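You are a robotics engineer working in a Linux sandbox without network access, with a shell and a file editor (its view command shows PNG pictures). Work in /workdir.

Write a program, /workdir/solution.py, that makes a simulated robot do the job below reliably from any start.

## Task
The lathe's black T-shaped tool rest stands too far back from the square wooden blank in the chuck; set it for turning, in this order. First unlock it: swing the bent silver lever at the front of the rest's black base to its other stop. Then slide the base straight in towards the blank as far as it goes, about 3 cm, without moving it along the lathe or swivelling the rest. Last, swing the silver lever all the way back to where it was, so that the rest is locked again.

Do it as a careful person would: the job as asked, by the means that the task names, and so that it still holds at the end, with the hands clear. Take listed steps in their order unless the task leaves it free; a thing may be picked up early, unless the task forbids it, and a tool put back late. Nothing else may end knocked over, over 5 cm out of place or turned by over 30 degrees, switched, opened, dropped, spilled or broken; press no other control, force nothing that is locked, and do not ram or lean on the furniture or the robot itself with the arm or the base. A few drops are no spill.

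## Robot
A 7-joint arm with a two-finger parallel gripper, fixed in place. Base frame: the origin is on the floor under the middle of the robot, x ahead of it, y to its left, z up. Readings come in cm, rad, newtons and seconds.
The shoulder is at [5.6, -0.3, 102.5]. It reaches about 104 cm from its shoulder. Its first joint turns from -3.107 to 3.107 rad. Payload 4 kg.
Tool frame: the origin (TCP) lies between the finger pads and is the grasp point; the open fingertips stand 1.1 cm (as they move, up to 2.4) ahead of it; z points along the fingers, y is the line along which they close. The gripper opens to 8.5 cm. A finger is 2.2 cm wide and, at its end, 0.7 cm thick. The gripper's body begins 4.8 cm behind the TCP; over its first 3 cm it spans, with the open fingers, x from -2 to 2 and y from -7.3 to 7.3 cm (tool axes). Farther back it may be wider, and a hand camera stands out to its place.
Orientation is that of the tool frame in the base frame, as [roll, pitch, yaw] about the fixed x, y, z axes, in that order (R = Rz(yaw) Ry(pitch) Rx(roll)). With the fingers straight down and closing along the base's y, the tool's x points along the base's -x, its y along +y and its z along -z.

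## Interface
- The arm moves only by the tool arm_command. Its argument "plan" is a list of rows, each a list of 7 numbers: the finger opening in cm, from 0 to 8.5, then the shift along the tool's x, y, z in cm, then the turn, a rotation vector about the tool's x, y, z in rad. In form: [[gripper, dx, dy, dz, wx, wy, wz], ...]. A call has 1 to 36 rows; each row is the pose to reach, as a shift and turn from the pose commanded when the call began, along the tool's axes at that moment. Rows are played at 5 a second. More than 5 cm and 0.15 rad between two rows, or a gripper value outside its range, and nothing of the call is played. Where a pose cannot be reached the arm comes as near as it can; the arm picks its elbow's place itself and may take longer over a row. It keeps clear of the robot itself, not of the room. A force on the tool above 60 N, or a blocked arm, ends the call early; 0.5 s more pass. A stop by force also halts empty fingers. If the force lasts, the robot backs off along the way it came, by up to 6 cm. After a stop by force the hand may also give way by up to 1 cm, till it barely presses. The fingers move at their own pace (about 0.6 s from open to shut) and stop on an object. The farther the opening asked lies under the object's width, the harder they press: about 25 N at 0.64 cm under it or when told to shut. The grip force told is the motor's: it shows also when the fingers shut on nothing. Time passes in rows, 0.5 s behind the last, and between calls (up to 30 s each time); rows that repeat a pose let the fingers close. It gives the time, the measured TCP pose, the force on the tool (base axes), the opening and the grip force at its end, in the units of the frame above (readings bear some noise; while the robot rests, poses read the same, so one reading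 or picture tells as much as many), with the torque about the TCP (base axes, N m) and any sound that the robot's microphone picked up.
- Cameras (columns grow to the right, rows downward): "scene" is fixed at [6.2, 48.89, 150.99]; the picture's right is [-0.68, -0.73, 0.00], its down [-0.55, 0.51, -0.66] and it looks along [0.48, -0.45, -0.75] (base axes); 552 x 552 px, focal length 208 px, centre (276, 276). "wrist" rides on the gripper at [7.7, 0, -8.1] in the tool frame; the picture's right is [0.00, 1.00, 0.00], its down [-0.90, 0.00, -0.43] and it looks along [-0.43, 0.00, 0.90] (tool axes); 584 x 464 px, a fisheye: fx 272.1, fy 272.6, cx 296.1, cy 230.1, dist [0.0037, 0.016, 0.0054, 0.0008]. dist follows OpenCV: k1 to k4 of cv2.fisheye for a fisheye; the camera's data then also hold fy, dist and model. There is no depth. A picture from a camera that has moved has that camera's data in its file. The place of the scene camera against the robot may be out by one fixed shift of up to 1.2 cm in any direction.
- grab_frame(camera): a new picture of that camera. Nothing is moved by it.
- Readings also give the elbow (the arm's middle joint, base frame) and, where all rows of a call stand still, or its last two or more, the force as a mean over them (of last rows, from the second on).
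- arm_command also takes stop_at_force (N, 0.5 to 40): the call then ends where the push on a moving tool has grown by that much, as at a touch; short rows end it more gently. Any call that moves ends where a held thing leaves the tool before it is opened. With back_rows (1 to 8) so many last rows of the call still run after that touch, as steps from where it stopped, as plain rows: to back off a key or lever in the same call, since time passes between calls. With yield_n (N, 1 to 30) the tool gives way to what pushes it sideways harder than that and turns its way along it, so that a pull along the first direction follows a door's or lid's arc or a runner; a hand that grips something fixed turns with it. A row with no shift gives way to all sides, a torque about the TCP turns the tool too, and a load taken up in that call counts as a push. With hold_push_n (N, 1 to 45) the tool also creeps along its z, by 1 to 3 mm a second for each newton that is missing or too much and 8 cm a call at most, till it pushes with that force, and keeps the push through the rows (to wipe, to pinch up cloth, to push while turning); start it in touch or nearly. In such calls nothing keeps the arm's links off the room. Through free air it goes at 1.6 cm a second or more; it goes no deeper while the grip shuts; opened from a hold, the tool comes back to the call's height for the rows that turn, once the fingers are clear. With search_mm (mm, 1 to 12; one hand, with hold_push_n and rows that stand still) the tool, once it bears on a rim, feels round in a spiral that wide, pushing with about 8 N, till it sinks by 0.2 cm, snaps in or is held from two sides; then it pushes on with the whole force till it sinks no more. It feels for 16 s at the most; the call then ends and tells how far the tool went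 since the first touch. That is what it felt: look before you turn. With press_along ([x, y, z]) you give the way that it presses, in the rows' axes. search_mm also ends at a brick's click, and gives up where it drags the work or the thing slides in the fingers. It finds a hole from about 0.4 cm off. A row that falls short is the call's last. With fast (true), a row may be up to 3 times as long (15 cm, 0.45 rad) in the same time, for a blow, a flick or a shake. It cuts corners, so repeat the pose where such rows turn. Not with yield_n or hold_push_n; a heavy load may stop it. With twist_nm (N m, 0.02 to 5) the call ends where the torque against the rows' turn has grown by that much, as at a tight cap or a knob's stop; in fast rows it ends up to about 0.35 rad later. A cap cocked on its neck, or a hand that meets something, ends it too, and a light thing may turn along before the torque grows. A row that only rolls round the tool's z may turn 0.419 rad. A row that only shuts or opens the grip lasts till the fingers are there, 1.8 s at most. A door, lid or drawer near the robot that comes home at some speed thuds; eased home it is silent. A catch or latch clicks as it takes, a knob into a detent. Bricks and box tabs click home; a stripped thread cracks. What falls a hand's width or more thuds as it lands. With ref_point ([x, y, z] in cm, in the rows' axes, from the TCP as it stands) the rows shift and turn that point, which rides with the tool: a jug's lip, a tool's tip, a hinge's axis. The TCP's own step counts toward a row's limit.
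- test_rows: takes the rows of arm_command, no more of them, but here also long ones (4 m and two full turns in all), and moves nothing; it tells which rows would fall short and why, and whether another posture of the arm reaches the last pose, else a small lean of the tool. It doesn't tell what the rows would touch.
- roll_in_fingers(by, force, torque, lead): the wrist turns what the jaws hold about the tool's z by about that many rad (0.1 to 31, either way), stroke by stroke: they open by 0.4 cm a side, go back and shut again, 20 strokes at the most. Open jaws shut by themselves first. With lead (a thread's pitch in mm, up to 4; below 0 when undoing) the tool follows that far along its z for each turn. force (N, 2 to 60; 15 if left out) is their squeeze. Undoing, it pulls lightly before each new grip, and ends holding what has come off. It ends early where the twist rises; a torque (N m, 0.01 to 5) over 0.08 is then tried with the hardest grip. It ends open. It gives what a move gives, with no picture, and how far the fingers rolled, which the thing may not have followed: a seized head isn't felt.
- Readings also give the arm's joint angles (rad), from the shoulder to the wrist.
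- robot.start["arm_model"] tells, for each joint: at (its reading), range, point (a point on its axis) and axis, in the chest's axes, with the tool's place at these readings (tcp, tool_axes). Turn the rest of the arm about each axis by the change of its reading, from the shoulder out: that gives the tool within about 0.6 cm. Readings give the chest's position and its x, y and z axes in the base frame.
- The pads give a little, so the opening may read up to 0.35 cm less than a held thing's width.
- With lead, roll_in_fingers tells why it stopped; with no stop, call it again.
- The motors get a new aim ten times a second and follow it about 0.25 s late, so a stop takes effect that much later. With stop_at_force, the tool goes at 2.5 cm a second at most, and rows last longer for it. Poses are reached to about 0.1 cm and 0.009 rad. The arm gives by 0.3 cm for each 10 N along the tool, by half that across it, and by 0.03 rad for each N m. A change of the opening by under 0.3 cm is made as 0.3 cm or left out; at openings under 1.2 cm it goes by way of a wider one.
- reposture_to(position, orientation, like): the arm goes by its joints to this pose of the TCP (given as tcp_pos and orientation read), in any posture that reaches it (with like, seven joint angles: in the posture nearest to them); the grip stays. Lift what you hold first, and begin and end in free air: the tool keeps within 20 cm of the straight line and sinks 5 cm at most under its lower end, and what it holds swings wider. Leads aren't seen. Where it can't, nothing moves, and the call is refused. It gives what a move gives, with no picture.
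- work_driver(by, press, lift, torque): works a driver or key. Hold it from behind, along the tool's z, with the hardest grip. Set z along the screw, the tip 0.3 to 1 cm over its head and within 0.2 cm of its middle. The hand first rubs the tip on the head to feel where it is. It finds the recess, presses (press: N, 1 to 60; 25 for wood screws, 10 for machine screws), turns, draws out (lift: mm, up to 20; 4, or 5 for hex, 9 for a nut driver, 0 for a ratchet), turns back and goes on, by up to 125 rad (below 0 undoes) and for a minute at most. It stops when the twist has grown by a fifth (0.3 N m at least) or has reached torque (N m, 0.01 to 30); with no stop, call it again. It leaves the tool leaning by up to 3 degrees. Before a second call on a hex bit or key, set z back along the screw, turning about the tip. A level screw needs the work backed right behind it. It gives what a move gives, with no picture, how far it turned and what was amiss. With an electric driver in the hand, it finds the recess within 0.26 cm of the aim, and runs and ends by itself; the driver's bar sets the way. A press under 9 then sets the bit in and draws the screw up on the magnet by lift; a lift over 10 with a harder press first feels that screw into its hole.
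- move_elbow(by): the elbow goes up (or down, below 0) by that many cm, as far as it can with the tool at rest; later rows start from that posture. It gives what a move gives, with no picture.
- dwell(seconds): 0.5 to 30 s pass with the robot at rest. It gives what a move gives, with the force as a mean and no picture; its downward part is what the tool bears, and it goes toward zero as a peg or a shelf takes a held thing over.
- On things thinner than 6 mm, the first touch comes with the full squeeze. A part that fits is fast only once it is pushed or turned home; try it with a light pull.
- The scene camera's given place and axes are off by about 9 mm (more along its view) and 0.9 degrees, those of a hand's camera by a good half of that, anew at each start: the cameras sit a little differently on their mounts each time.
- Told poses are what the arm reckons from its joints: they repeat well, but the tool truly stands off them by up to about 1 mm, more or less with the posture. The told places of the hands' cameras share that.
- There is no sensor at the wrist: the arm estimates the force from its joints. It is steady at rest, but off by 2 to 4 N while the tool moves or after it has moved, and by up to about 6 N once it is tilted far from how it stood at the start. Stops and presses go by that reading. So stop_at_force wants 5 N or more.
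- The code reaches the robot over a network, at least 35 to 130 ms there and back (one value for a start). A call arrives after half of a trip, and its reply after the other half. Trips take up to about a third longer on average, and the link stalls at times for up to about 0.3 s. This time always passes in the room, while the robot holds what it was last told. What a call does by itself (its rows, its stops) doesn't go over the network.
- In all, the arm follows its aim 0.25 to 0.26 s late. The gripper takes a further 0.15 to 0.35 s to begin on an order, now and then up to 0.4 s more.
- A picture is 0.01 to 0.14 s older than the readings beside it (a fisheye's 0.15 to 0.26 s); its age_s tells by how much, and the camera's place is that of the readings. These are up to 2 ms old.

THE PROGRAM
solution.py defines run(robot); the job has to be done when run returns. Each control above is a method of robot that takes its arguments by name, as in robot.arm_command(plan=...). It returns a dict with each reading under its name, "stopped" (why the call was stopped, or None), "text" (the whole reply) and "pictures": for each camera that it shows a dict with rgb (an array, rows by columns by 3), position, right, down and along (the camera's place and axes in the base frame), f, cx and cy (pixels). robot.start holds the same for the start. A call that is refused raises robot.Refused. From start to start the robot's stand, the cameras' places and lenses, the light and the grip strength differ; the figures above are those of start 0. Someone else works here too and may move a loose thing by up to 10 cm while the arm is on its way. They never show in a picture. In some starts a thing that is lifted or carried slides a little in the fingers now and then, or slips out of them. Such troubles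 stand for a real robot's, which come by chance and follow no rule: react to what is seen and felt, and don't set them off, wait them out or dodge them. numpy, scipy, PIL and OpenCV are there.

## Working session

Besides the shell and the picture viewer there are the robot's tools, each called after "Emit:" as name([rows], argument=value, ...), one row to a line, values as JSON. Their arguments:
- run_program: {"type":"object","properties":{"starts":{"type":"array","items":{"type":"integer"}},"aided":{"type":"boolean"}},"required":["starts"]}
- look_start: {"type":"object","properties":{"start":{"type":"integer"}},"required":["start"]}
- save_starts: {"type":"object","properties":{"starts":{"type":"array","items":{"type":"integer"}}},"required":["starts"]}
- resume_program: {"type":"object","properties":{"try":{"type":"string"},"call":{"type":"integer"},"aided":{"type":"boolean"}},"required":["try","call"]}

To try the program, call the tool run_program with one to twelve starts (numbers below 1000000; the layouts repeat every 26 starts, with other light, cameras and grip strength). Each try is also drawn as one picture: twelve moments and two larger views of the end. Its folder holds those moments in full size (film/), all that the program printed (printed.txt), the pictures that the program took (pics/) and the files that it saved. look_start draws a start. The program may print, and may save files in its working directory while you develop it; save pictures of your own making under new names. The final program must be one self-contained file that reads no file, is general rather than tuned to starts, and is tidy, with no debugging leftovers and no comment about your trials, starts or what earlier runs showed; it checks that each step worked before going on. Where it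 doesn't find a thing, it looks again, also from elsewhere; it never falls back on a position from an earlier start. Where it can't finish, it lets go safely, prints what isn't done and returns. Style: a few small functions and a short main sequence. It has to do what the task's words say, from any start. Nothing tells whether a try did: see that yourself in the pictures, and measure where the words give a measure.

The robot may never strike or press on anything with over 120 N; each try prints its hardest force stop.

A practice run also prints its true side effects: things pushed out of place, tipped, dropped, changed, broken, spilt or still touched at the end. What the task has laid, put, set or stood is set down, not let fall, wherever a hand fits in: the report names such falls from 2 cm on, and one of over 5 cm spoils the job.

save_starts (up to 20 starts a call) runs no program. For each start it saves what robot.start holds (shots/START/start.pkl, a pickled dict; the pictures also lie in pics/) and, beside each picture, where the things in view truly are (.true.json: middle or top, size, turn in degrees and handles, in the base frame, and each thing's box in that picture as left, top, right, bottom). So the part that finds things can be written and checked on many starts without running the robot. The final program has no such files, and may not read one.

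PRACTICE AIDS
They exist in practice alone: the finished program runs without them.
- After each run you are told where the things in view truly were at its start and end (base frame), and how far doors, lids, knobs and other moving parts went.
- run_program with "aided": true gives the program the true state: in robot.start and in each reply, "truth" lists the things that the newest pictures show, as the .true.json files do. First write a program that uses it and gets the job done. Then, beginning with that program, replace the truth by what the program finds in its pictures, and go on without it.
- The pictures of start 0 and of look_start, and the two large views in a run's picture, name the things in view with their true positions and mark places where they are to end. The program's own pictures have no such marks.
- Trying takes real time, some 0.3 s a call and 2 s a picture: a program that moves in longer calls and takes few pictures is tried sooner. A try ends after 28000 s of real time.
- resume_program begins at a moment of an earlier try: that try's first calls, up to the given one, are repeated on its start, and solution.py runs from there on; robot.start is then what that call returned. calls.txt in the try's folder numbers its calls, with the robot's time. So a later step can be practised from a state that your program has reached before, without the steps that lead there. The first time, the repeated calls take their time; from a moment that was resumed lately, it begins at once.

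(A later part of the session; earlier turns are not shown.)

Emit:
run_program(starts=[124,125,126,127,128,129,520000,808887,32088,20209,234013,14436])

```text
start 124: the program ran to its end; ended at 141 s after 52 calls; force stops 0; side effects: none; picture: runs/017_start124/film.png
truly, at the start (base frame, cm): tool rest base lever middle [39.8, -48.4, 100.0], turned to -0.0 degrees (shut 0.0, open 60.0); tool rest base middle [46.5, -52.2, 102.9], slid to 3.0 (shut 0.0, open 3.0)
truly, at the end (base frame, cm): tool rest base lever middle [42.0, -50.6, 100.0], turned to -0.0 degrees (shut 0.0, open 60.0); tool rest base middle [48.7, -54.4, 102.9], slid to -0.12 (shut 0.0, open 3.0); tool rest post lever middle [43.5, -53.9, 106.0], turned to 0.2 degrees (shut 0.0, open 70.0); tool rest middle [46.5, -52.9, 110.4], turned to 0.0 degrees (shut -60.0, open 60.0); tool rest post middle [46.6, -52.0, 104.7], slid to -0.01 (shut 0.0, open 2.2); clump of shavings on the lathe bed by the tailstoc middle [44.4, -57.3, 101.4], turned -135.0 degrees; live centre middle [45.4, -60.7, 113.0], turned to -0.0 degrees (shut 0.0, open 360.0); walnut blank middle [52.6, -53.4, 113.0], turned -135.0 degrees; clump of shavings on the lathe bed under the blank middle [53.2, -48.7, 101.3], turned -135.0 degrees; tailstock quill middle [42.0, -64.1, 113.0], slid to -0.0 (shut 0.0, open 4.0); second chuck jaw middle [57.0, -45.2, 113.5], slid to 0.0 (shut 0.0, open 0.3); tailstock middle [40.4, -66.3, 106.8], slid to 0.0 (shut 0.0, open 20.0); clump of shavings before the tool rest middle [44.7, -46.5, 86.8], turned -135.0 degrees; third chuck jaw middle [58.5, -46.8, 110.3], slid to 0.0 (shut 0.0, open 0.3); clump of shavings on the lathe bed by the headstoc middle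 [57.8, -43.7, 101.8], turned -135.0 degrees; first chuck jaw middle [59.3, -47.5, 115.7], slid to 0.0 (shut 0.0, open 0.3)
truly, parts that move: tool rest base lever turns from 0 (shut) to 60 (open) degrees: -0 at the start, -0 to 60 on the way, -0 at the end; tool rest base slides from 0 (shut) to 30 (open) mm: 30 at the start, -1.6 to 30 on the way, -1.2 at the end; tool rest turns from -60 (shut) to 60 (open) degrees: -0 at the start, -0 to -0 on the way, 0 at the end; second chuck jaw slides from 0 (shut) to 3 (open) mm: 0 at the start, 0 to 0 on the way, 0 at the end; tool rest post lever turns from 0 (shut) to 70 (open) degrees: 0 at the start, 0 to 0.2 on the way, 0.2 at the end; first chuck jaw slides from 0 (shut) to 3 (open) mm: 0 at the start, 0 to 0 on the way, 0 at the end; chuck scroll ring turns from 0 (shut) to 150 (open) degrees: 0 at the start, 0 to 0 on the way, 0 at the end; spindle handwheel turns from 0 (shut) to 360 (open) degrees: 0 at the start, 0 to 0 on the way, 0 at the end
The rest is locked again, 3.1 cm nearer to the blank.

start 125: the program ran to its end; ended at 123 s after 48 calls; force stops 0; side effects: none; picture: runs/017_start125/film.png
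truly, at the start (base frame, cm): tool rest base lever middle [18.6, -55.5, 100.0], turned to -0.0 degrees (shut 0.0, open 60.0); tool rest base middle [25.3, -59.3, 102.9], slid to 3.0 (shut 0.0, open 3.0); tool rest middle [23.0, -57.7, 110.4], turned to -0.0 degrees (shut -60.0, open 60.0); tool rest post middle [23.1, -56.9, 104.7], slid to -0.0 (shut 0.0, open 2.2); tool rest post lever middle [20.1, -58.7, 106.0], turned to 0.0 degrees (shut 0.0, open 70.0); chuck scroll ring middle [39.6, -52.4, 113.0], turned to 0.0 degrees (shut 0.0, open 150.0); clump of shavings on the lathe bed by the headstoc middle [36.6, -50.7, 101.8], turned -135.0 degrees; walnut blank middle [31.4, -60.5, 113.0], turned -135.0 degrees; clump of shavings on the lathe bed under the blank middle [32.0, -55.8, 101.3], turned -135.0 degrees; spindle handwheel middle [45.4, -46.6, 113.0], turned to 0.0 degrees (shut 0.0, open 360.0); belt tension lever middle [36.0, -44.9, 92.2], turned to -0.0 degrees (shut 0.0, open 80.0); clump of shavings on the lathe bed by the tailstoc middle [23.2, -64.3, 101.4], turned -135.0 degrees; live centre middle [24.2, -67.8, 113.0], turned to -0.0 degrees (shut 0.0, open 360.0); clump of shavings before the tool rest middle [23.5, -53.5, 86.8], turned -135.0 degrees; tailstock quill middle [20.7, -71.2, 113.0], slid to -0.0 (shut 0.0, open 4.0); tailstock middle [19.2, -73.4, 106.8], slid to 0.0 (shut 0.0, open 20.0)
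truly, at the end (base frame, cm): tool rest base lever middle [20.8, -57.7, 100.0], turned to -0.0 degrees (shut 0.0, open 60.0); tool rest base middle [27.5, -61.5, 102.9], slid to -0.06 (shut 0.0, open 3.0); tool rest post lever middle [22.2, -60.9, 106.0], turned to 0.2 degrees (shut 0.0, open 70.0); tool rest middle [25.2, -59.9, 110.4], turned to 0.0 degrees (shut -60.0, open 60.0); tool rest post middle [25.3, -59.1, 104.7], slid to -0.01 (shut 0.0, open 2.2); clump of shavings on the lathe bed by the tailstoc middle [23.2, -64.3, 101.4], turned -135.0 degrees; live centre middle [24.2, -67.8, 113.0], turned to -0.0 degrees (shut 0.0, open 360.0); walnut blank middle [31.4, -60.5, 113.0], turned -135.0 degrees; clump of shavings on the lathe bed under the blank middle [32.0, -55.8, 101.3], turned -135.0 degrees; tailstock quill middle [20.7, -71.2, 113.0], slid to -0.0 (shut 0.0, open 4.0); second chuck jaw middle [35.8, -52.3, 113.5], slid to 0.0 (shut 0.0, open 0.3); tailstock middle [19.2, -73.4, 106.8], slid to 0.0 (shut 0.0, open 20.0); clump of shavings before the tool rest middle [23.5, -53.5, 86.8], turned -135.0 degrees; third chuck jaw middle [37.3, -53.8, 110.3], slid to 0.0 (shut 0.0, open 0.3); clump of shavings on the lathe bed by the headstoc middle [36.6, -50.7, 101.8], turned -135.0 degrees; first chuck jaw middle [38.1, -54.6, 115.7], slid to 0.0 (shut 0.0, open 0.3)
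truly, parts that move: tool rest base lever turns from 0 (shut) to 60 (open) degrees: -0 at the start, -0 to 60 on the way, -0 at the end; tool rest base slides from 0 (shut) to 30 (open) mm: 30 at the start, -0.8 to 30 on the way, -0.6 at the end; tool rest turns from -60 (shut) to 60 (open) degrees: -0 at the start, -0 to -0 on the way, 0 at the end; tool rest post slides from 0 (shut) to 22 (open) mm: -0 at the start, -0.1 to -0 on the way, -0.1 at the end; tool rest post lever turns from 0 (shut) to 70 (open) degrees: 0 at the start, 0 to 0.2 on the way, 0.2 at the end; chuck scroll ring turns from 0 (shut) to 150 (open) degrees: 0 at the start, 0 to 0 on the way, 0 at the end; spindle handwheel turns from 0 (shut) to 360 (open) degrees: 0 at the start, 0 to 0 on the way, 0 at the end; belt tension lever turns from 0 (shut) to 80 (open) degrees: -0 at the start, -0 to -0 on the way, -0 at the end
The rest is locked again, 3.0 cm nearer to the blank.

start 126: the program ran to its end; ended at 123 s after 48 calls; force stops 0; side effects: none; picture: runs/017_start126/film.png
truly, at the start (base frame, cm): tool rest base lever middle [39.8, -48.4, 100.0], turned to -0.0 degrees (shut 0.0, open 60.0); tool rest base middle [46.5, -52.2, 102.9], slid to 3.0 (shut 0.0, open 3.0); second chuck jaw middle [57.0, -45.2, 113.5], slid to 0.0 (shut 0.0, open 0.3); tool rest middle [44.2, -50.7, 110.4], turned to -0.0 degrees (shut -60.0, open 60.0); spindle handwheel middle [66.6, -39.5, 113.0], turned to 0.0 degrees (shut 0.0, open 360.0); belt tension lever middle [57.2, -37.8, 92.2], turned to -0.0 degrees (shut 0.0, open 80.0); tool rest post middle [44.3, -49.8, 104.7], slid to -0.0 (shut 0.0, open 2.2); clump of shavings on the lathe bed by the headstoc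 middle [57.8, -43.7, 101.8], turned -135.0 degrees; chuck scroll ring middle [60.8, -45.3, 113.0], turned to 0.0 degrees (shut 0.0, open 150.0); third chuck jaw middle [58.5, -46.8, 110.3], slid to 0.0 (shut 0.0, open 0.3); tool rest post lever middle [41.3, -51.7, 106.0], turned to 0.0 degrees (shut 0.0, open 70.0); first chuck jaw middle [59.3, -47.5, 115.7], slid to 0.0 (shut 0.0, open 0.3)
truly, at the end (base frame, cm): tool rest base lever middle [42.1, -50.5, 100.0], turned to -0.0 degrees (shut 0.0, open 60.0); tool rest base middle [48.8, -54.3, 102.9], slid to -0.07 (shut 0.0, open 3.0); tool rest post lever middle [43.6, -53.7, 106.0], turned to 0.2 degrees (shut 0.0, open 70.0); tool rest middle [46.5, -52.7, 110.4], turned to 0.0 degrees (shut -60.0, open 60.0); tool rest post middle [46.6, -51.9, 104.7], slid to -0.01 (shut 0.0, open 2.2); clump of shavings on the lathe bed by the tailstoc middle [44.4, -57.3, 101.4], turned -135.0 degrees; live centre middle [45.4, -60.7, 113.0], turned to -0.0 degrees (shut 0.0, open 360.0); walnut blank middle [52.6, -53.4, 113.0], turned -135.0 degrees; clump of shavings on the lathe bed under the blank middle [53.2, -48.7, 101.3], turned -135.0 degrees; tailstock quill middle [42.0, -64.1, 113.0], slid to -0.0 (shut 0.0, open 4.0); second chuck jaw middle [57.0, -45.2, 113.5], slid to 0.0 (shut 0.0, open 0.3); tailstock middle [40.4, -66.3, 106.8], slid to 0.0 (shut 0.0, open 20.0); clump of shavings before the tool rest middle [44.7, -46.5, 86.8], turned -135.0 degrees; third chuck jaw middle [58.5, -46.8, 110.3], slid to 0.0 (shut 0.0, open 0.3); clump of shavings on the lathe bed by the headstoc middle [57.8, -43.7, 101.8], turned -135.0 degrees; first chuck jaw middle [59.3, -47.5, 115.7], slid to 0.0 (shut 0.0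, open 0.3)
truly, parts that move: tool rest base lever turns from 0 (shut) to 60 (open) degrees: -0 at the start, -0 to 60 on the way, -0 at the end; tool rest base slides from 0 (shut) to 30 (open) mm: 30 at the start, -0.8 to 30 on the way, -0.7 at the end; second chuck jaw slides from 0 (shut) to 3 (open) mm: 0 at the start, 0 to 0 on the way, 0 at the end; tool rest turns from -60 (shut) to 60 (open) degrees: -0 at the start, -0 to -0 on the way, 0 at the end; spindle handwheel turns from 0 (shut) to 360 (open) degrees: 0 at the start, 0 to 0 on the way, 0 at the end; belt tension lever turns from 0 (shut) to 80 (open) degrees: -0 at the start, -0 to -0 on the way, -0 at the end; tool rest post slides from 0 (shut) to 22 (open) mm: -0 at the start, -0.1 to -0 on the way, -0.1 at the end; chuck scroll ring turns from 0 (shut) to 150 (open) degrees: 0 at the start, 0 to 0 on the way, 0 at the end
The rest is locked again, 3.0 cm nearer to the blank.

start 127: the program ran to its end; ended at 122 s after 48 calls; force stops 0; side effects: none; picture: runs/017_start127/film.png
truly, at the start (base frame, cm): tool rest base lever middle [18.6, -55.5, 100.0], turned to -0.0 degrees (shut 0.0, open 60.0); tool rest base middle [25.3, -59.3, 102.9], slid to 3.0 (shut 0.0, open 3.0); spindle handwheel middle [45.4, -46.6, 113.0], turned to 0.0 degrees (shut 0.0, open 360.0); second chuck jaw middle [35.8, -52.3, 113.5], slid to 0.0 (shut 0.0, open 0.3); chuck scroll ring middle [39.6, -52.4, 113.0], turned to 0.0 degrees (shut 0.0, open 150.0); first chuck jaw middle [38.1, -54.6, 115.7], slid to 0.0 (shut 0.0, open 0.3); third chuck jaw middle [37.3, -53.8, 110.3], slid to 0.0 (shut 0.0, open 0.3); spindle lock knob middle [47.0, -52.0, 116.1], turned to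 0.0 degrees (shut 0.0, open 90.0); clump of shavings on the lathe bed by the headstoc middle [36.6, -50.7, 101.8], turned -135.0 degrees; tool rest middle [23.0, -57.7, 110.4], turned to -0.0 degrees (shut -60.0, open 60.0); belt tension lever middle [36.0, -44.9, 92.2], turned to -0.0 degrees (shut 0.0, open 80.0); walnut blank middle [31.4, -60.5, 113.0], turned -135.0 degrees; tool rest post middle [23.1, -56.9, 104.7], slid to -0.0 (shut 0.0, open 2.2); clump of shavings on the lathe bed under the blank middle [32.0, -55.8, 101.3], turned -135.0 degrees; tool rest post lever middle [20.1, -58.7, 106.0], turned to 0.0 degrees (shut 0.0, open 70.0); clump of shavings on the rear way of the lathe bed middle [39.1, -57.5, 101.1], turned -135.0 degrees
truly, at the end (base frame, cm): tool rest base lever middle [20.8, -57.8, 100.0], turned to -0.0 degrees (shut 0.0, open 60.0); tool rest base middle [27.5, -61.6, 102.9], slid to -0.18 (shut 0.0, open 3.0); tool rest post lever middle [22.3, -61.0, 106.0], turned to 0.2 degrees (shut 0.0, open 70.0); tool rest middle [25.3, -60.0, 110.4], turned to 0.0 degrees (shut -60.0, open 60.0); tool rest post middle [25.4, -59.2, 104.7], slid to -0.01 (shut 0.0, open 2.2); clump of shavings on the lathe bed by the tailstoc middle [23.2, -64.3, 101.4], turned -135.0 degrees; live centre middle [24.2, -67.8, 113.0], turned to -0.0 degrees (shut 0.0, open 360.0); walnut blank middle [31.4, -60.5, 113.0], turned -135.0 degrees; clump of shavings on the lathe bed under the blank middle [32.0, -55.8, 101.3], turned -135.0 degrees; tailstock quill middle [20.7, -71.2, 113.0], slid to -0.0 (shut 0.0, open 4.0); second chuck jaw middle [35.8, -52.3, 113.5], slid to 0.0 (shut 0.0, open 0.3); tailstock middle [19.2, -73.4, 106.8], slid to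 0.0 (shut 0.0, open 20.0); clump of shavings before the tool rest middle [23.5, -53.5, 86.8], turned -135.0 degrees; third chuck jaw middle [37.3, -53.8, 110.3], slid to 0.0 (shut 0.0, open 0.3); clump of shavings on the lathe bed by the headstoc middle [36.6, -50.7, 101.8], turned -135.0 degrees; first chuck jaw middle [38.1, -54.6, 115.7], slid to 0.0 (shut 0.0, open 0.3)
truly, parts that move: tool rest base lever turns from 0 (shut) to 60 (open) degrees: -0 at the start, -0 to 60 on the way, -0 at the end; tool rest base slides from 0 (shut) to 30 (open) mm: 30 at the start, -2.3 to 30 on the way, -1.8 at the end; spindle handwheel turns from 0 (shut) to 360 (open) degrees: 0 at the start, 0 to 0 on the way, 0 at the end; second chuck jaw slides from 0 (shut) to 3 (open) mm: 0 at the start, 0 to 0 on the way, 0 at the end; chuck scroll ring turns from 0 (shut) to 150 (open) degrees: 0 at the start, 0 to 0 on the way, 0 at the end; first chuck jaw slides from 0 (shut) to 3 (open) mm: 0 at the start, 0 to 0 on the way, 0 at the end; third chuck jaw slides from 0 (shut) to 3 (open) mm: 0 at the start, 0 to 0 on the way, 0 at the end; spindle lock knob turns from 0 (shut) to 90 (open) degrees: 0 at the start, 0 to 0 on the way, 0 at the end
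The rest is locked again, 3.2 cm nearer to the blank.

start 128: the program ran to its end; ended at 139 s after 54 calls; force stops 0; side effects: none; picture: runs/017_start128/film.png
truly, at the start (base frame, cm): tool rest base lever middle [39.8, -48.5, 100.0], turned to -0.0 degrees (shut 0.0, open 60.0); tool rest base middle [46.5, -52.3, 102.9], slid to 3.0 (shut 0.0, open 3.0); tool rest post lever middle [41.3, -51.7, 106.0], turned to 0.0 degrees (shut 0.0, open 70.0); tool rest middle [44.2, -50.7, 110.4], turned to -0.0 degrees (shut -60.0, open 60.0); lathe switch middle [19.7, -70.4, 96.5], turned to -16.0 degrees (shut -16.0, open 16.0); speed dial middle [16.0, -73.4, 96.7], turned to 0.0 degrees (shut 0.0, open 270.0); tailstock screw handwheel middle [32.5, -73.5, 112.9], turned to -0.0 degrees (shut 0.0, open 360.0)
truly, at the end (base frame, cm): tool rest base lever middle [42.0, -50.6, 100.0], turned to -0.0 degrees (shut 0.0, open 60.0); tool rest base middle [48.7, -54.4, 102.9], slid to -0.07 (shut 0.0, open 3.0); tool rest post lever middle [43.5, -53.8, 106.0], turned to 0.2 degrees (shut 0.0, open 70.0); tool rest middle [46.4, -52.8, 110.4], turned to 0.0 degrees (shut -60.0, open 60.0); tool rest post middle [46.5, -52.0, 104.7], slid to -0.01 (shut 0.0, open 2.2); clump of shavings on the lathe bed by the tailstoc middle [44.4, -57.3, 101.4], turned -135.0 degrees; live centre middle [45.4, -60.7, 113.0], turned to -0.0 degrees (shut 0.0, open 360.0); walnut blank middle [52.6, -53.4, 113.0], turned -135.0 degrees; clump of shavings on the lathe bed under the blank middle [53.2, -48.8, 101.3], turned -135.0 degrees; tailstock quill middle [41.9, -64.1, 113.0], slid to -0.0 (shut 0.0, open 4.0); second chuck jaw middle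 [57.0, -45.2, 113.5], slid to 0.0 (shut 0.0, open 0.3); tailstock middle [40.4, -66.3, 106.8], slid to 0.0 (shut 0.0, open 20.0); clump of shavings before the tool rest middle [44.7, -46.5, 86.8], turned -135.0 degrees; third chuck jaw middle [58.5, -46.8, 110.3], slid to 0.0 (shut 0.0, open 0.3); clump of shavings on the lathe bed by the headstoc middle [57.8, -43.7, 101.8], turned -135.0 degrees; first chuck jaw middle [59.3, -47.5, 115.7], slid to 0.0 (shut 0.0, open 0.3)
truly, parts that move: tool rest base lever turns from 0 (shut) to 60 (open) degrees: -0 at the start, -0 to 60 on the way, -0 at the end; tool rest base slides from 0 (shut) to 30 (open) mm: 30 at the start, -0.8 to 30 on the way, -0.7 at the end; tool rest post lever turns from 0 (shut) to 70 (open) degrees: 0 at the start, 0 to 0.2 on the way, 0.2 at the end; tool rest turns from -60 (shut) to 60 (open) degrees: -0 at the start, -0 to -0 on the way, 0 at the end; lathe switch turns from -16 (shut) to 16 (open) degrees: -16 at the start, -16 to -16 on the way, -16 at the end; speed dial turns from 0 (shut) to 270 (open) degrees: 0 at the start, 0 to 0 on the way, 0 at the end; tailstock screw handwheel turns from 0 (shut) to 360 (open) degrees: -0 at the start, -0 to -0 on the way, -0 at the end; tool rest post slides from 0 (shut) to 22 (open) mm: -0 at the start, -0.1 to -0 on the way, -0.1 at the end
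The rest is locked again, 3.1 cm nearer to the blank.

start 129: the program ran to its end; ended at 120 s after 48 calls; force stops 0; side effects: none; picture: runs/017_start129/film.png
truly, at the start (base frame, cm): tool rest base lever middle [39.8, -48.4, 100.0], turned to -0.0 degrees (shut 0.0, open 60.0); tool rest base middle [46.5, -52.2, 102.9], slid to 3.0 (shut 0.0, open 3.0); second chuck jaw middle [57.0, -45.2, 113.5], slid to 0.0 (shut 0.0, open 0.3); tool rest middle [44.2, -50.7, 110.4], turned to -0.0 degrees (shut -60.0, open 60.0); spindle handwheel middle [66.6, -39.5, 113.0], turned to 0.0 degrees (shut 0.0, open 360.0); tool rest post middle [44.3, -49.8, 104.7], slid to -0.0 (shut 0.0, open 2.2); chuck scroll ring middle [60.8, -45.3, 113.0], turned to 0.0 degrees (shut 0.0, open 150.0); third chuck jaw middle [58.5, -46.8, 110.3], slid to 0.0 (shut 0.0, open 0.3); first chuck jaw middle [59.3, -47.5, 115.7], slid to 0.0 (shut 0.0, open 0.3); tool rest post lever middle [41.3, -51.7, 106.0], turned to 0.0 degrees (shut 0.0, open 70.0); clump of shavings on the lathe bed by the headstoc middle [57.8, -43.7, 101.8], turned -135.0 degrees; belt tension lever middle [57.2, -37.8, 92.2], turned to -0.0 degrees (shut 0.0, open 80.0)
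truly, at the end (base frame, cm): tool rest base lever middle [42.1, -50.5, 100.0], turned to -0.0 degrees (shut 0.0, open 60.0); tool rest base middle [48.8, -54.3, 102.9], slid to -0.09 (shut 0.0, open 3.0); tool rest post lever middle [43.5, -53.8, 106.0], turned to 0.2 degrees (shut 0.0, open 70.0); tool rest middle [46.5, -52.8, 110.4], turned to 0.0 degrees (shut -60.0, open 60.0); tool rest post middle [46.6, -51.9, 104.7], slid to -0.01 (shut 0.0, open 2.2); clump of shavings on the lathe bed by the tailstoc middle [44.4, -57.3, 101.4], turned -135.0 degrees; live centre middle [45.4, -60.7, 113.0], turned to -0.0 degrees (shut 0.0, open 360.0); walnut blank middle [52.6, -53.4, 113.0], turned -135.0 degrees; clump of shavings on the lathe bed under the blank middle [53.2, -48.7, 101.3], turned -135.0 degrees; tailstock quill middle [42.0, -64.1, 113.0], slid to -0.0 (shut 0.0, open 4.0); second chuck jaw middle [57.0, -45.2, 113.5], slid to 0.0 (shut 0.0, open 0.3); tailstock middle [40.4, -66.3, 106.8], slid to 0.0 (shut 0.0, open 20.0); clump of shavings before the tool rest middle [44.7, -46.5, 86.8], turned -135.0 degrees; third chuck jaw middle [58.5, -46.8, 110.3], slid to 0.0 (shut 0.0, open 0.3); clump of shavings on the lathe bed by the headstoc middle [57.8, -43.7, 101.8], turned -135.0 degrees; first chuck jaw middle [59.3, -47.5, 115.7], slid to 0.0 (shut 0.0, open 0.3)
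truly, parts that move: tool rest base lever turns from 0 (shut) to 60 (open) degrees: -0 at the start, -0 to 60 on the way, -0 at the end; tool rest base slides from 0 (shut) to 30 (open) mm: 30 at the start, -1.2 to 30 on the way, -0.9 at the end; second chuck jaw slides from 0 (shut) to 3 (open) mm: 0 at the start, 0 to 0 on the way, 0 at the end; tool rest turns from -60 (shut) to 60 (open) degrees: -0 at the start, -0 to -0 on the way, 0 at the end; spindle handwheel turns from 0 (shut) to 360 (open) degrees: 0 at the start, 0 to 0 on the way, 0 at the end; tool rest post slides from 0 (shut) to 22 (open) mm: -0 at the start, -0.1 to -0 on the way, -0.1 at the end; chuck scroll ring turns from 0 (shut) to 150 (open) degrees: 0 at the start, 0 to 0 on the way, 0 at the end; third chuck jaw slides from 0 (shut) to 3 (open) mm: 0 at the start, 0 to 0 on the way, 0 at the end
The rest is locked again, 3.1 cm nearer to the blank.

start 520000: the program ran to its end; ended at 133 s after 48 calls; force stops 0; side effects: none; picture: runs/017_start520000/film.png
truly, at the start (base frame, cm): tool rest base lever middle [57.4, -11.1, 100.0], turned to -0.0 degrees (shut 0.0, open 60.0); tool rest base middle [64.8, -9.1, 102.9], slid to 3.0 (shut 0.0, open 3.0); tool rest middle [62.1, -9.6, 110.4], turned to -0.0 degrees (shut -60.0, open 60.0); tool rest post middle [61.6, -8.9, 104.7], slid to -0.0 (shut 0.0, open 2.2); tool rest post lever middle [60.7, -12.4, 106.0], turned to 0.0 degrees (shut 0.0, open 70.0); third chuck jaw middle [69.5, 3.3, 110.3], slid to 0.0 (shut 0.0, open 0.3); chuck scroll ring middle [70.0, 5.9, 113.0], turned to 0.0 degrees (shut 0.0, open 150.0); clump of shavings on the lathe bed by the headstoc middle [66.8, 5.0, 101.8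], turned -90.0 degrees; walnut blank middle [70.0, -5.6, 113.0], turned -90.0 degrees; clump of shavings on the lathe bed under the blank middle [67.1, -1.9, 101.3], turned -90.0 degrees; spindle handwheel middle [70.0, 14.1, 113.0], turned to 0.0 degrees (shut 0.0, open 360.0); belt tension lever middle [62.2, 8.7, 92.2], turned to -0.0 degrees (shut 0.0, open 80.0); clump of shavings on the lathe bed by the tailstoc middle [66.9, -14.1, 101.4], turned -90.0 degrees; clump of shavings before the tool rest middle [59.5, -6.2, 86.8], turned -90.0 degrees; clump of shavings on the rear way of the lathe bed middle [73.3, 1.9, 101.1], turned -90.0 degrees; tailstock middle [70.5, -23.4, 106.8], slid to 0.0 (shut 0.0, open 20.0)
truly, at the end (base frame, cm): tool rest base lever middle [60.7, -11.1, 100.0], turned to -0.0 degrees (shut 0.0, open 60.0); tool rest base middle [68.1, -9.1, 102.9], slid to -0.29 (shut 0.0, open 3.0); tool rest post lever middle [64.0, -12.4, 106.0], turned to 0.2 degrees (shut 0.0, open 70.0); tool rest middle [65.4, -9.6, 110.4], turned to 0.0 degrees (shut -60.0, open 60.0); tool rest post middle [64.9, -8.9, 104.7], slid to -0.01 (shut 0.0, open 2.2); clump of shavings on the lathe bed by the tailstoc middle [66.9, -14.1, 101.4], turned -90.0 degrees; live centre middle [70.0, -15.8, 113.0], turned to -0.0 degrees (shut 0.0, open 360.0); walnut blank middle [70.0, -5.6, 113.0], turned -90.0 degrees; clump of shavings on the lathe bed under the blank middle [67.1, -1.9, 101.3], turned -90.0 degrees; tailstock quill middle [70.0, -20.7, 113.0], slid to -0.0 (shut 0.0, open 4.0); second chuck jaw middle [67.3, 3.3, 113.5], slid to 0.0 (shut 0.0, open 0.3); tailstock middle [70.5, -23.4, 106.8], slid to 0.0 (shut 0.0, open 20.0); clump of shavings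 before the tool rest middle [59.5, -6.2, 86.8], turned -90.0 degrees; third chuck jaw middle [69.5, 3.3, 110.3], slid to 0.0 (shut 0.0, open 0.3); clump of shavings on the lathe bed by the headstoc middle [66.8, 5.0, 101.8], turned -90.0 degrees; first chuck jaw middle [70.5, 3.3, 115.7], slid to 0.0 (shut 0.0, open 0.3)
truly, parts that move: tool rest base lever turns from 0 (shut) to 60 (open) degrees: -0 at the start, -0 to 60 on the way, -0 at the end; tool rest base slides from 0 (shut) to 30 (open) mm: 30 at the start, -2.9 to 30 on the way, -2.9 at the end; tool rest turns from -60 (shut) to 60 (open) degrees: -0 at the start, -0 to -0 on the way, 0 at the end; tool rest post slides from 0 (shut) to 22 (open) mm: -0 at the start, -0.1 to -0 on the way, -0.1 at the end; tool rest post lever turns from 0 (shut) to 70 (open) degrees: 0 at the start, 0 to 0.2 on the way, 0.2 at the end; third chuck jaw slides from 0 (shut) to 3 (open) mm: 0 at the start, 0 to 0 on the way, 0 at the end; chuck scroll ring turns from 0 (shut) to 150 (open) degrees: 0 at the start, 0 to 0 on the way, 0 at the end; spindle handwheel turns from 0 (shut) to 360 (open) degrees: 0 at the start, 0 to 0 on the way, 0 at the end
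The rest is locked again, 3.3 cm nearer to the blank.

start 808887: the program ran to its end; ended at 135 s after 50 calls; force stops 0; side effects: none; picture: runs/017_start808887/film.png
truly, at the start (base frame, cm): tool rest base lever middle [62.4, -11.1, 100.0], turned to -0.0 degrees (shut 0.0, open 60.0); tool rest base middle [69.8, -9.1, 102.9], slid to 3.0 (shut 0.0, open 3.0); tool rest post lever middle [65.7, -12.4, 106.0], turned to 0.0 degrees (shut 0.0, open 70.0)
truly, at the end (base frame, cm): tool rest base lever middle [65.4, -11.1, 100.0], turned to -0.0 degrees (shut 0.0, open 60.0); tool rest base middle [72.8, -9.0, 102.9], slid to -0.03 (shut 0.0, open 3.0); tool rest post lever middle [68.7, -12.3, 106.0], turned to 0.2 degrees (shut 0.0, open 70.0); tool rest middle [70.1, -9.5, 110.4], turned to 0.0 degrees (shut -60.0, open 60.0); tool rest post middle [69.6, -8.9, 104.7], slid to -0.01 (shut 0.0, open 2.2); clump of shavings on the lathe bed by the tailstoc middle [71.9, -14.1, 101.4], turned -90.0 degrees; live centre middle [75.0, -15.8, 113.0], turned to -0.0 degrees (shut 0.0, open 360.0); walnut blank middle [75.0, -5.6, 113.0], turned -90.0 degrees; clump of shavings on the lathe bed under the blank middle [72.1, -1.9, 101.3], turned -90.0 degrees; tailstock quill middle [75.0, -20.7, 113.0], slid to -0.0 (shut 0.0, open 4.0); second chuck jaw middle [72.3, 3.3, 113.5], slid to 0.0 (shut 0.0, open 0.3); tailstock middle [75.5, -23.4, 106.8], slid to 0.0 (shut 0.0, open 20.0); clump of shavings before the tool rest middle [64.5, -6.2, 86.8], turned -90.0 degrees; third chuck jaw middle [74.5, 3.3, 110.3], slid to 0.0 (shut 0.0, open 0.3); clump of shavings on the lathe bed by the headstoc middle [71.8, 5.0, 101.8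], turned -90.0 degrees; first chuck jaw middle [75.5, 3.3, 115.7], slid to 0.0 (shut 0.0, open 0.3)
truly, parts that move: tool rest base lever turns from 0 (shut) to 60 (open) degrees: -0 at the start, -0 to 60 on the way, -0 at the end; tool rest base slides from 0 (shut) to 30 (open) mm: 30 at the start, -0.9 to 30 on the way, -0.3 at the end; tool rest post lever turns from 0 (shut) to 70 (open) degrees: 0 at the start, 0 to 0.2 on the way, 0.2 at the end; tool rest turns from -60 (shut) to 60 (open) degrees: -0 at the start, -0 to -0 on the way, 0 at the end; tool rest post slides from 0 (shut) to 22 (open) mm: -0 at the start, -0.1 to -0 on the way, -0.1 at the end; live centre turns from 0 (shut) to 360 (open) degrees: -0 at the start, -0 to -0 on the way, -0 at the end; tailstock quill slides from 0 (shut) to 40 (open) mm: -0 at the start, -0 to -0 on the way, -0 at the end; second chuck jaw slides from 0 (shut) to 3 (open) mm: 0 at the start, 0 to 0 on the way, 0 at the end
The rest is locked again, 3.1 cm nearer to the blank.

start 32088: the program ran to its end; ended at 144 s after 52 calls; force stops 0; side effects: none; picture: runs/017_start32088/film.png
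truly, at the start (base frame, cm): tool rest base lever middle [32.7, -55.5, 100.0], turned to -0.0 degrees (shut 0.0, open 60.0); tool rest base middle [39.4, -59.3, 102.9], slid to 3.0 (shut 0.0, open 3.0); spindle handwheel middle [59.5, -46.6, 113.0], turned to 0.0 degrees (shut 0.0, open 360.0); second chuck jaw middle [49.9, -52.3, 113.5], slid to 0.0 (shut 0.0, open 0.3); belt tension lever middle [50.2, -44.9, 92.2], turned to -0.0 degrees (shut 0.0, open 80.0)
truly, at the end (base frame, cm): tool rest base lever middle [35.0, -57.8, 100.0], turned to -0.0 degrees (shut 0.0, open 60.0); tool rest base middle [41.7, -61.6, 102.9], slid to -0.19 (shut 0.0, open 3.0); tool rest post lever middle [36.5, -61.0, 106.0], turned to 0.2 degrees (shut 0.0, open 70.0); tool rest middle [39.4, -60.0, 110.4], turned to 0.0 degrees (shut -60.0, open 60.0); tool rest post middle [39.6, -59.2, 104.7], slid to -0.01 (shut 0.0, open 2.2); clump of shavings on the lathe bed by the tailstoc middle [37.3, -64.3, 101.4], turned -135.0 degrees; live centre middle [38.3, -67.8, 113.0], turned to -0.0 degrees (shut 0.0, open 360.0); walnut blank middle [45.6, -60.5, 113.0], turned -135.0 degrees; clump of shavings on the lathe bed under the blank middle [46.1, -55.8, 101.3], turned -135.0 degrees; tailstock quill middle [34.9, -71.2, 113.0], slid to -0.0 (shut 0.0, open 4.0); second chuck jaw middle [49.9, -52.3, 113.5], slid to 0.0 (shut 0.0, open 0.3); tailstock middle [33.3, -73.4, 106.8], slid to 0.0 (shut 0.0, open 20.0); clump of shavings before the tool rest middle [37.7, -53.5, 86.8], turned -135.0 degrees; third chuck jaw middle [51.5, -53.8, 110.3], slid to 0.0 (shut 0.0, open 0.3); clump of shavings on the lathe bed by the headstoc middle [50.8, -50.7, 101.8], turned -135.0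 degrees; first chuck jaw middle [52.2, -54.6, 115.7], slid to 0.0 (shut 0.0, open 0.3)
truly, parts that move: tool rest base lever turns from 0 (shut) to 60 (open) degrees: -0 at the start, -0 to 60 on the way, -0 at the end; tool rest base slides from 0 (shut) to 30 (open) mm: 30 at the start, -2.4 to 30 on the way, -1.9 at the end; spindle handwheel turns from 0 (shut) to 360 (open) degrees: 0 at the start, 0 to 0 on the way, 0 at the end; second chuck jaw slides from 0 (shut) to 3 (open) mm: 0 at the start, 0 to 0 on the way, 0 at the end; belt tension lever turns from 0 (shut) to 80 (open) degrees: -0 at the start, -0 to -0 on the way, -0 at the end; tool rest turns from -60 (shut) to 60 (open) degrees: -0 at the start, -0 to -0 on the way, 0 at the end; third chuck jaw slides from 0 (shut) to 3 (open) mm: 0 at the start, 0 to 0 on the way, 0 at the end; tool rest post lever turns from 0 (shut) to 70 (open) degrees: 0 at the start, 0 to 0.2 on the way, 0.2 at the end
The rest is locked again, 3.2 cm nearer to the blank.

start 20209: the program ran to its end; ended at 123 s after 48 calls; force stops 0; side effects: none; picture: runs/017_start20209/film.png
truly, at the start (base frame, cm): tool rest base lever middle [18.6, -55.5, 100.0], turned to -0.0 degrees (shut 0.0, open 60.0); tool rest base middle [25.3, -59.3, 102.9], slid to 3.0 (shut 0.0, open 3.0); tool rest middle [23.0, -57.7, 110.4], turned to -0.0 degrees (shut -60.0, open 60.0); tool rest post lever middle [20.1, -58.7, 106.0], turned to 0.0 degrees (shut 0.0, open 70.0); tool rest post middle [23.1, -56.9, 104.7], slid to -0.0 (shut 0.0, open 2.2); walnut blank middle [31.4, -60.5, 113.0], turned -135.0 degrees; live centre middle [24.2, -67.8, 113.0], turned to -0.0 degrees (shut 0.0,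 open 360.0); clump of shavings on the lathe bed under the blank middle [32.0, -55.8, 101.3], turned -135.0 degrees; clump of shavings on the lathe bed by the tailstoc middle [23.2, -64.3, 101.4], turned -135.0 degrees; chuck scroll ring middle [39.6, -52.4, 113.0], turned to 0.0 degrees (shut 0.0, open 150.0); tailstock quill middle [20.7, -71.2, 113.0], slid to -0.0 (shut 0.0, open 4.0); clump of shavings on the lathe bed by the headstoc middle [36.6, -50.7, 101.8], turned -135.0 degrees; clump of shavings before the tool rest middle [23.5, -53.5, 86.8], turned -135.0 degrees; tailstock middle [19.2, -73.4, 106.8], slid to 0.0 (shut 0.0, open 20.0); spindle handwheel middle [45.4, -46.6, 113.0], turned to 0.0 degrees (shut 0.0, open 360.0); belt tension lever middle [36.0, -44.9, 92.2], turned to -0.0 degrees (shut 0.0, open 80.0)
truly, at the end (base frame, cm): tool rest base lever middle [20.8, -57.7, 100.0], turned to -0.0 degrees (shut 0.0, open 60.0); tool rest base middle [27.5, -61.5, 102.9], slid to -0.11 (shut 0.0, open 3.0); tool rest post lever middle [22.3, -60.9, 106.0], turned to 0.2 degrees (shut 0.0, open 70.0); tool rest middle [25.3, -59.9, 110.4], turned to 0.0 degrees (shut -60.0, open 60.0); tool rest post middle [25.4, -59.1, 104.7], slid to -0.01 (shut 0.0, open 2.2); clump of shavings on the lathe bed by the tailstoc middle [23.2, -64.3, 101.4], turned -135.0 degrees; live centre middle [24.2, -67.8, 113.0], turned to -0.0 degrees (shut 0.0, open 360.0); walnut blank middle [31.4, -60.5, 113.0], turned -135.0 degrees; clump of shavings on the lathe bed under the blank middle [32.0, -55.8, 101.3], turned -135.0 degrees; tailstock quill middle [20.7, -71.2, 113.0], slid to -0.0 (shut 0.0, open 4.0); second chuck jaw middle [35.8, -52.3, 113.5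], slid to 0.0 (shut 0.0, open 0.3); tailstock middle [19.2, -73.4, 106.8], slid to 0.0 (shut 0.0, open 20.0); clump of shavings before the tool rest middle [23.5, -53.5, 86.8], turned -135.0 degrees; third chuck jaw middle [37.3, -53.8, 110.3], slid to 0.0 (shut 0.0, open 0.3); clump of shavings on the lathe bed by the headstoc middle [36.6, -50.7, 101.8], turned -135.0 degrees; first chuck jaw middle [38.1, -54.6, 115.7], slid to 0.0 (shut 0.0, open 0.3)
truly, parts that move: tool rest base lever turns from 0 (shut) to 60 (open) degrees: -0 at the start, -0 to 60 on the way, -0 at the end; tool rest base slides from 0 (shut) to 30 (open) mm: 30 at the start, -1.3 to 30 on the way, -1.1 at the end; tool rest turns from -60 (shut) to 60 (open) degrees: -0 at the start, -0 to -0 on the way, 0 at the end; tool rest post lever turns from 0 (shut) to 70 (open) degrees: 0 at the start, 0 to 0.2 on the way, 0.2 at the end; tool rest post slides from 0 (shut) to 22 (open) mm: -0 at the start, -0.1 to -0 on the way, -0.1 at the end; live centre turns from 0 (shut) to 360 (open) degrees: -0 at the start, -0 to -0 on the way, -0 at the end; chuck scroll ring turns from 0 (shut) to 150 (open) degrees: 0 at the start, 0 to 0 on the way, 0 at the end; tailstock quill slides from 0 (shut) to 40 (open) mm: -0 at the start, -0 to -0 on the way, -0 at the end
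The rest is locked again, 3.1 cm nearer to the blank.

start 234013: the program ran to its end; ended at 127 s after 48 calls; force stops 0; side effects: none; picture: runs/017_start234013/film.png
truly, at the start (base frame, cm): tool rest base lever middle [32.7, -55.5, 100.0], turned to -0.0 degrees (shut 0.0, open 60.0); tool rest base middle [39.4, -59.3, 102.9], slid to 3.0 (shut 0.0, open 3.0); tool rest middle [37.2, -57.7, 110.4], turned to -0.0 degrees (shut -60.0, open 60.0); tool rest post lever middle [34.2, -58.7, 106.0], turned to 0.0 degrees (shut 0.0, open 70.0); walnut blank middle [45.6, -60.5, 113.0], turned -135.0 degrees; live centre middle [38.3, -67.8, 113.0], turned to -0.0 degrees (shut 0.0, open 360.0); clump of shavings on the lathe bed by the tailstoc middle [37.3, -64.3, 101.4], turned -135.0 degrees; clump of shavings on the lathe bed under the blank middle [46.1, -55.8, 101.3], turned -135.0 degrees; tailstock quill middle [34.9, -71.2, 113.0], slid to -0.0 (shut 0.0, open 4.0); clump of shavings on the lathe bed by the headstoc middle [50.8, -50.7, 101.8], turned -135.0 degrees; chuck scroll ring middle [53.7, -52.4, 113.0], turned to 0.0 degrees (shut 0.0, open 150.0); clump of shavings before the tool rest middle [37.7, -53.5, 86.8], turned -135.0 degrees; belt tension lever middle [50.2, -44.9, 92.2], turned to -0.0 degrees (shut 0.0, open 80.0); tailstock middle [33.3, -73.4, 106.8], slid to 0.0 (shut 0.0, open 20.0)
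truly, at the end (base frame, cm): tool rest base lever middle [35.0, -57.7, 100.0], turned to -0.0 degrees (shut 0.0, open 60.0); tool rest base middle [41.7, -61.5, 102.9], slid to -0.17 (shut 0.0, open 3.0); tool rest post lever middle [36.5, -61.0, 106.0], turned to 0.2 degrees (shut 0.0, open 70.0); tool rest middle [39.4, -60.0, 110.4], turned to 0.0 degrees (shut -60.0, open 60.0); tool rest post middle [39.5, -59.1, 104.7], slid to -0.01 (shut 0.0, open 2.2); clump of shavings on the lathe bed by the tailstoc middle [37.3, -64.3, 101.4], turned -135.0 degrees; live centre middle [38.3, -67.8, 113.0], turned to -0.0 degrees (shut 0.0, open 360.0); walnut blank middle [45.6, -60.5, 113.0], turned -135.0 degrees; clump of shavings on the lathe bed under the blank middle [46.1, -55.8, 101.3], turned -135.0 degrees; tailstock quill middle [34.9, -71.2, 113.0], slid to -0.0 (shut 0.0, open 4.0); second chuck jaw middle [49.9, -52.3, 113.5], slid to 0.0 (shut 0.0, open 0.3); tailstock middle [33.3, -73.4, 106.8], slid to 0.0 (shut 0.0, open 20.0); clump of shavings before the tool rest middle [37.7, -53.5, 86.8], turned -135.0 degrees; third chuck jaw middle [51.5, -53.8, 110.3], slid to 0.0 (shut 0.0, open 0.3); clump of shavings on the lathe bed by the headstoc middle [50.8, -50.7, 101.8], turned -135.0 degrees; first chuck jaw middle [52.2, -54.6, 115.7], slid to 0.0 (shut 0.0, open 0.3)
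truly, parts that move: tool rest base lever turns from 0 (shut) to 60 (open) degrees: -0 at the start, -0 to 60 on the way, -0 at the end; tool rest base slides from 0 (shut) to 30 (open) mm: 30 at the start, -1.7 to 30 on the way, -1.7 at the end; tool rest turns from -60 (shut) to 60 (open) degrees: -0 at the start, -0 to -0 on the way, 0 at the end; tool rest post lever turns from 0 (shut) to 70 (open) degrees: 0 at the start, 0 to 0.2 on the way, 0.2 at the end; live centre turns from 0 (shut) to 360 (open) degrees: -0 at the start, -0 to -0 on the way, -0 at the end; tailstock quill slides from 0 (shut) to 40 (open) mm: -0 at the start, -0 to -0 on the way, -0 at the end; chuck scroll ring turns from 0 (shut) to 150 (open) degrees: 0 at the start, 0 to 0 on the way, 0 at the end; belt tension lever turns from 0 (shut) to 80 (open) degrees: -0 at the start, -0 to -0 on the way, -0 at the end
The rest is locked again, 3.1 cm nearer to the blank.

start 14436: the program ran to its end; ended at 130 s after 48 calls; force stops 0; side effects: none; picture: runs/017_start14436/film.png
truly, at the start (base frame, cm): tool rest base lever middle [57.4, -11.1, 100.0], turned to -0.0 degrees (shut 0.0, open 60.0); tool rest base middle [64.8, -9.1, 102.9], slid to 3.0 (shut 0.0, open 3.0); second chuck jaw middle [67.3, 3.3, 113.5], slid to 0.0 (shut 0.0, open 0.3); tool rest middle [62.1, -9.6, 110.4], turned to -0.0 degrees (shut -60.0, open 60.0); chuck scroll ring middle [70.0, 5.9, 113.0], turned to 0.0 degrees (shut 0.0, open 150.0); spindle handwheel middle [70.0, 14.1, 113.0], turned to 0.0 degrees (shut 0.0, open 360.0); third chuck jaw middle [69.5, 3.3, 110.3], slid to 0.0 (shut 0.0, open 0.3); tool rest post lever middle [60.7, -12.4, 106.0], turned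 to 0.0 degrees (shut 0.0, open 70.0); clump of shavings on the lathe bed by the headstoc middle [66.8, 5.0, 101.8], turned -90.0 degrees; walnut blank middle [70.0, -5.6, 113.0], turned -90.0 degrees; clump of shavings on the lathe bed under the blank middle [67.1, -1.9, 101.3], turned -90.0 degrees; belt tension lever middle [62.2, 8.7, 92.2], turned to -0.0 degrees (shut 0.0, open 80.0); live centre middle [70.0, -15.8, 113.0], turned to -0.0 degrees (shut 0.0, open 360.0); clump of shavings on the rear way of the lathe bed middle [73.3, 1.9, 101.1], turned -90.0 degrees
truly, at the end (base frame, cm): tool rest base lever middle [60.5, -11.1, 100.0], turned to -0.0 degrees (shut 0.0, open 60.0); tool rest base middle [68.0, -9.0, 102.9], slid to -0.15 (shut 0.0, open 3.0); tool rest post lever middle [63.9, -12.3, 106.0], turned to 0.2 degrees (shut 0.0, open 70.0); tool rest middle [65.3, -9.5, 110.4], turned to 0.0 degrees (shut -60.0, open 60.0); tool rest post middle [64.7, -8.8, 104.7], slid to -0.01 (shut 0.0, open 2.2); clump of shavings on the lathe bed by the tailstoc middle [66.9, -14.1, 101.4], turned -90.0 degrees; live centre middle [70.0, -15.8, 113.0], turned to -0.0 degrees (shut 0.0, open 360.0); walnut blank middle [70.0, -5.6, 113.0], turned -90.0 degrees; clump of shavings on the lathe bed under the blank middle [67.1, -1.9, 101.3], turned -90.0 degrees; tailstock quill middle [70.0, -20.7, 113.0], slid to -0.0 (shut 0.0, open 4.0); second chuck jaw middle [67.3, 3.3, 113.5], slid to 0.0 (shut 0.0, open 0.3); tailstock middle [70.5, -23.4, 106.8], slid to 0.0 (shut 0.0, open 20.0); clump of shavings before the tool rest middle [59.5, -6.2, 86.8], turned -90.0 degrees; third chuck jaw middle [69.5, 3.3, 110.3], slid to 0.0 (shut 0.0, open 0.3);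 clump of shavings on the lathe bed by the headstoc middle [66.8, 5.0, 101.8], turned -90.0 degrees; first chuck jaw middle [70.5, 3.3, 115.7], slid to 0.0 (shut 0.0, open 0.3)
truly, parts that move: tool rest base lever turns from 0 (shut) to 60 (open) degrees: -0 at the start, -0 to 60 on the way, -0 at the end; tool rest base slides from 0 (shut) to 30 (open) mm: 30 at the start, -1.5 to 30 on the way, -1.5 at the end; second chuck jaw slides from 0 (shut) to 3 (open) mm: 0 at the start, 0 to 0 on the way, 0 at the end; tool rest turns from -60 (shut) to 60 (open) degrees: -0 at the start, -0 to -0 on the way, 0 at the end; chuck scroll ring turns from 0 (shut) to 150 (open) degrees: 0 at the start, 0 to 0 on the way, 0 at the end; spindle handwheel turns from 0 (shut) to 360 (open) degrees: 0 at the start, 0 to 0 on the way, 0 at the end; third chuck jaw slides from 0 (shut) to 3 (open) mm: 0 at the start, 0 to 0 on the way, 0 at the end; tool rest post lever turns from 0 (shut) to 70 (open) degrees: 0 at the start, 0 to 0.2 on the way, 0.2 at the end
The rest is locked again, 3.2 cm nearer to the blank.
```

```bash
cd /workdir && for d in runs/016_* runs/017_*; do printf "%s " $(basename $d); awk '{printf "%s", ($4=="arm_command"?"a":($4=="grab_frame"?"g":"R"))} END {print ""}' $d/calls.txt; done; cmp main.py solution.py && cmp solution.py runs/017_start128/solution.py && echo same; ls runs/017_start128/pics | head -40
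```

```text
016_start107 agRagagagagagaaaaaaagagagaaaaagaaaaagaaaaaaagaga
016_start109 agRagagagagagaaaaaaagagagaaaaagaaaaagaaaaaaagaga
016_start112 agRagagagagagaaaaaaagagagaaaaagaaaaagaaaaaaagaga
016_start114 agRagagagagagaaaaaaagagagaaaaagaaaaagaaaaaaagaga
016_start116 agRagagagagagaaaaaaagagagaaaaagaaaaagaaaaaaagaga
016_start117 agagagRagagagagagaaaaaaagagagaaaaagaaaaagaaaaaaagaga
016_start118 agRagagagagagaaaaaaagagagaaaaagaaaaagaaaaaaagaga
016_start119 agRagagagagagaaaaaaagagagaaaaagaaaaagaaaaaaagaga
016_start120 agagRagagagagagaaaaaaagagagaaaaagaaaaagaaaaaaagaga
016_start121 agRagagagagagaaaaaaagagagaaaaagaaaaagaaaaaaagaga
016_start122 agRagagagagagaaaaaaagagagaaaaagaaaaagaaaaaaagaga
016_start123 agRagagagagagaaaaaaagagagaaaaagaaaaagaaaaaaagaga
017_start124 agagagRagagagagagaaaaaaagagagaaaaagaaaaagaaaaaaagaga
017_start125 agRagagagagagaaaaaaagagagaaaaagaaaaagaaaaaaagaga
017_start126 agRagagagagagaaaaaaagagagaaaaagaaaaagaaaaaaagaga
017_start127 agRagagagagagaaaaaaagagagaaaaagaaaaagaaaaaaagaga
017_start128 agRagagagagagaaaaaaagagagaaaaagaaaaagaaaaagaaaaaaagaga
017_start129 agRagagagagagaaaaaaagagagaaaaagaaaaagaaaaaaagaga
017_start14436 agRagagagagagaaaaaaagagagaaaaagaaaaagaaaaaaagaga
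017_start20209 agRagagagagagaaaaaaagagagaaaaagaaaaagaaaaaaagaga
017_start234013 agRagagagagagaaaaaaagagagaaaaagaaaaagaaaaaaagaga
017_start32088 agagagRagagagagagaaaaaaagagagaaaaagaaaaagaaaaaaagaga
017_start520000 agRagagagagagaaaaaaagagagaaaaagaaaaagaaaaaaagaga
017_start808887 agagRagagagagagaaaaaaagagagaaaaagaaaaagaaaaaaagaga
same
000_scene.json
000_scene.png
000_wrist.json
000_wrist.png
002_wrist.json
002_wrist.png
006_wrist.json
006_wrist.png
009_wrist.json
009_wrist.png
011_wrist.json
011_wrist.png
014_wrist.json
014_wrist.png
016_wrist.json
016_wrist.png
027_wrist.json
027_wrist.png
029_wrist.json
029_wrist.png
032_wrist.json
032_wrist.png
040_wrist.json
040_wrist.png
048_wrist.json
048_wrist.png
056_wrist.json
056_wrist.png
067_wrist.json
067_wrist.png
069_wrist.json
069_wrist.png
```

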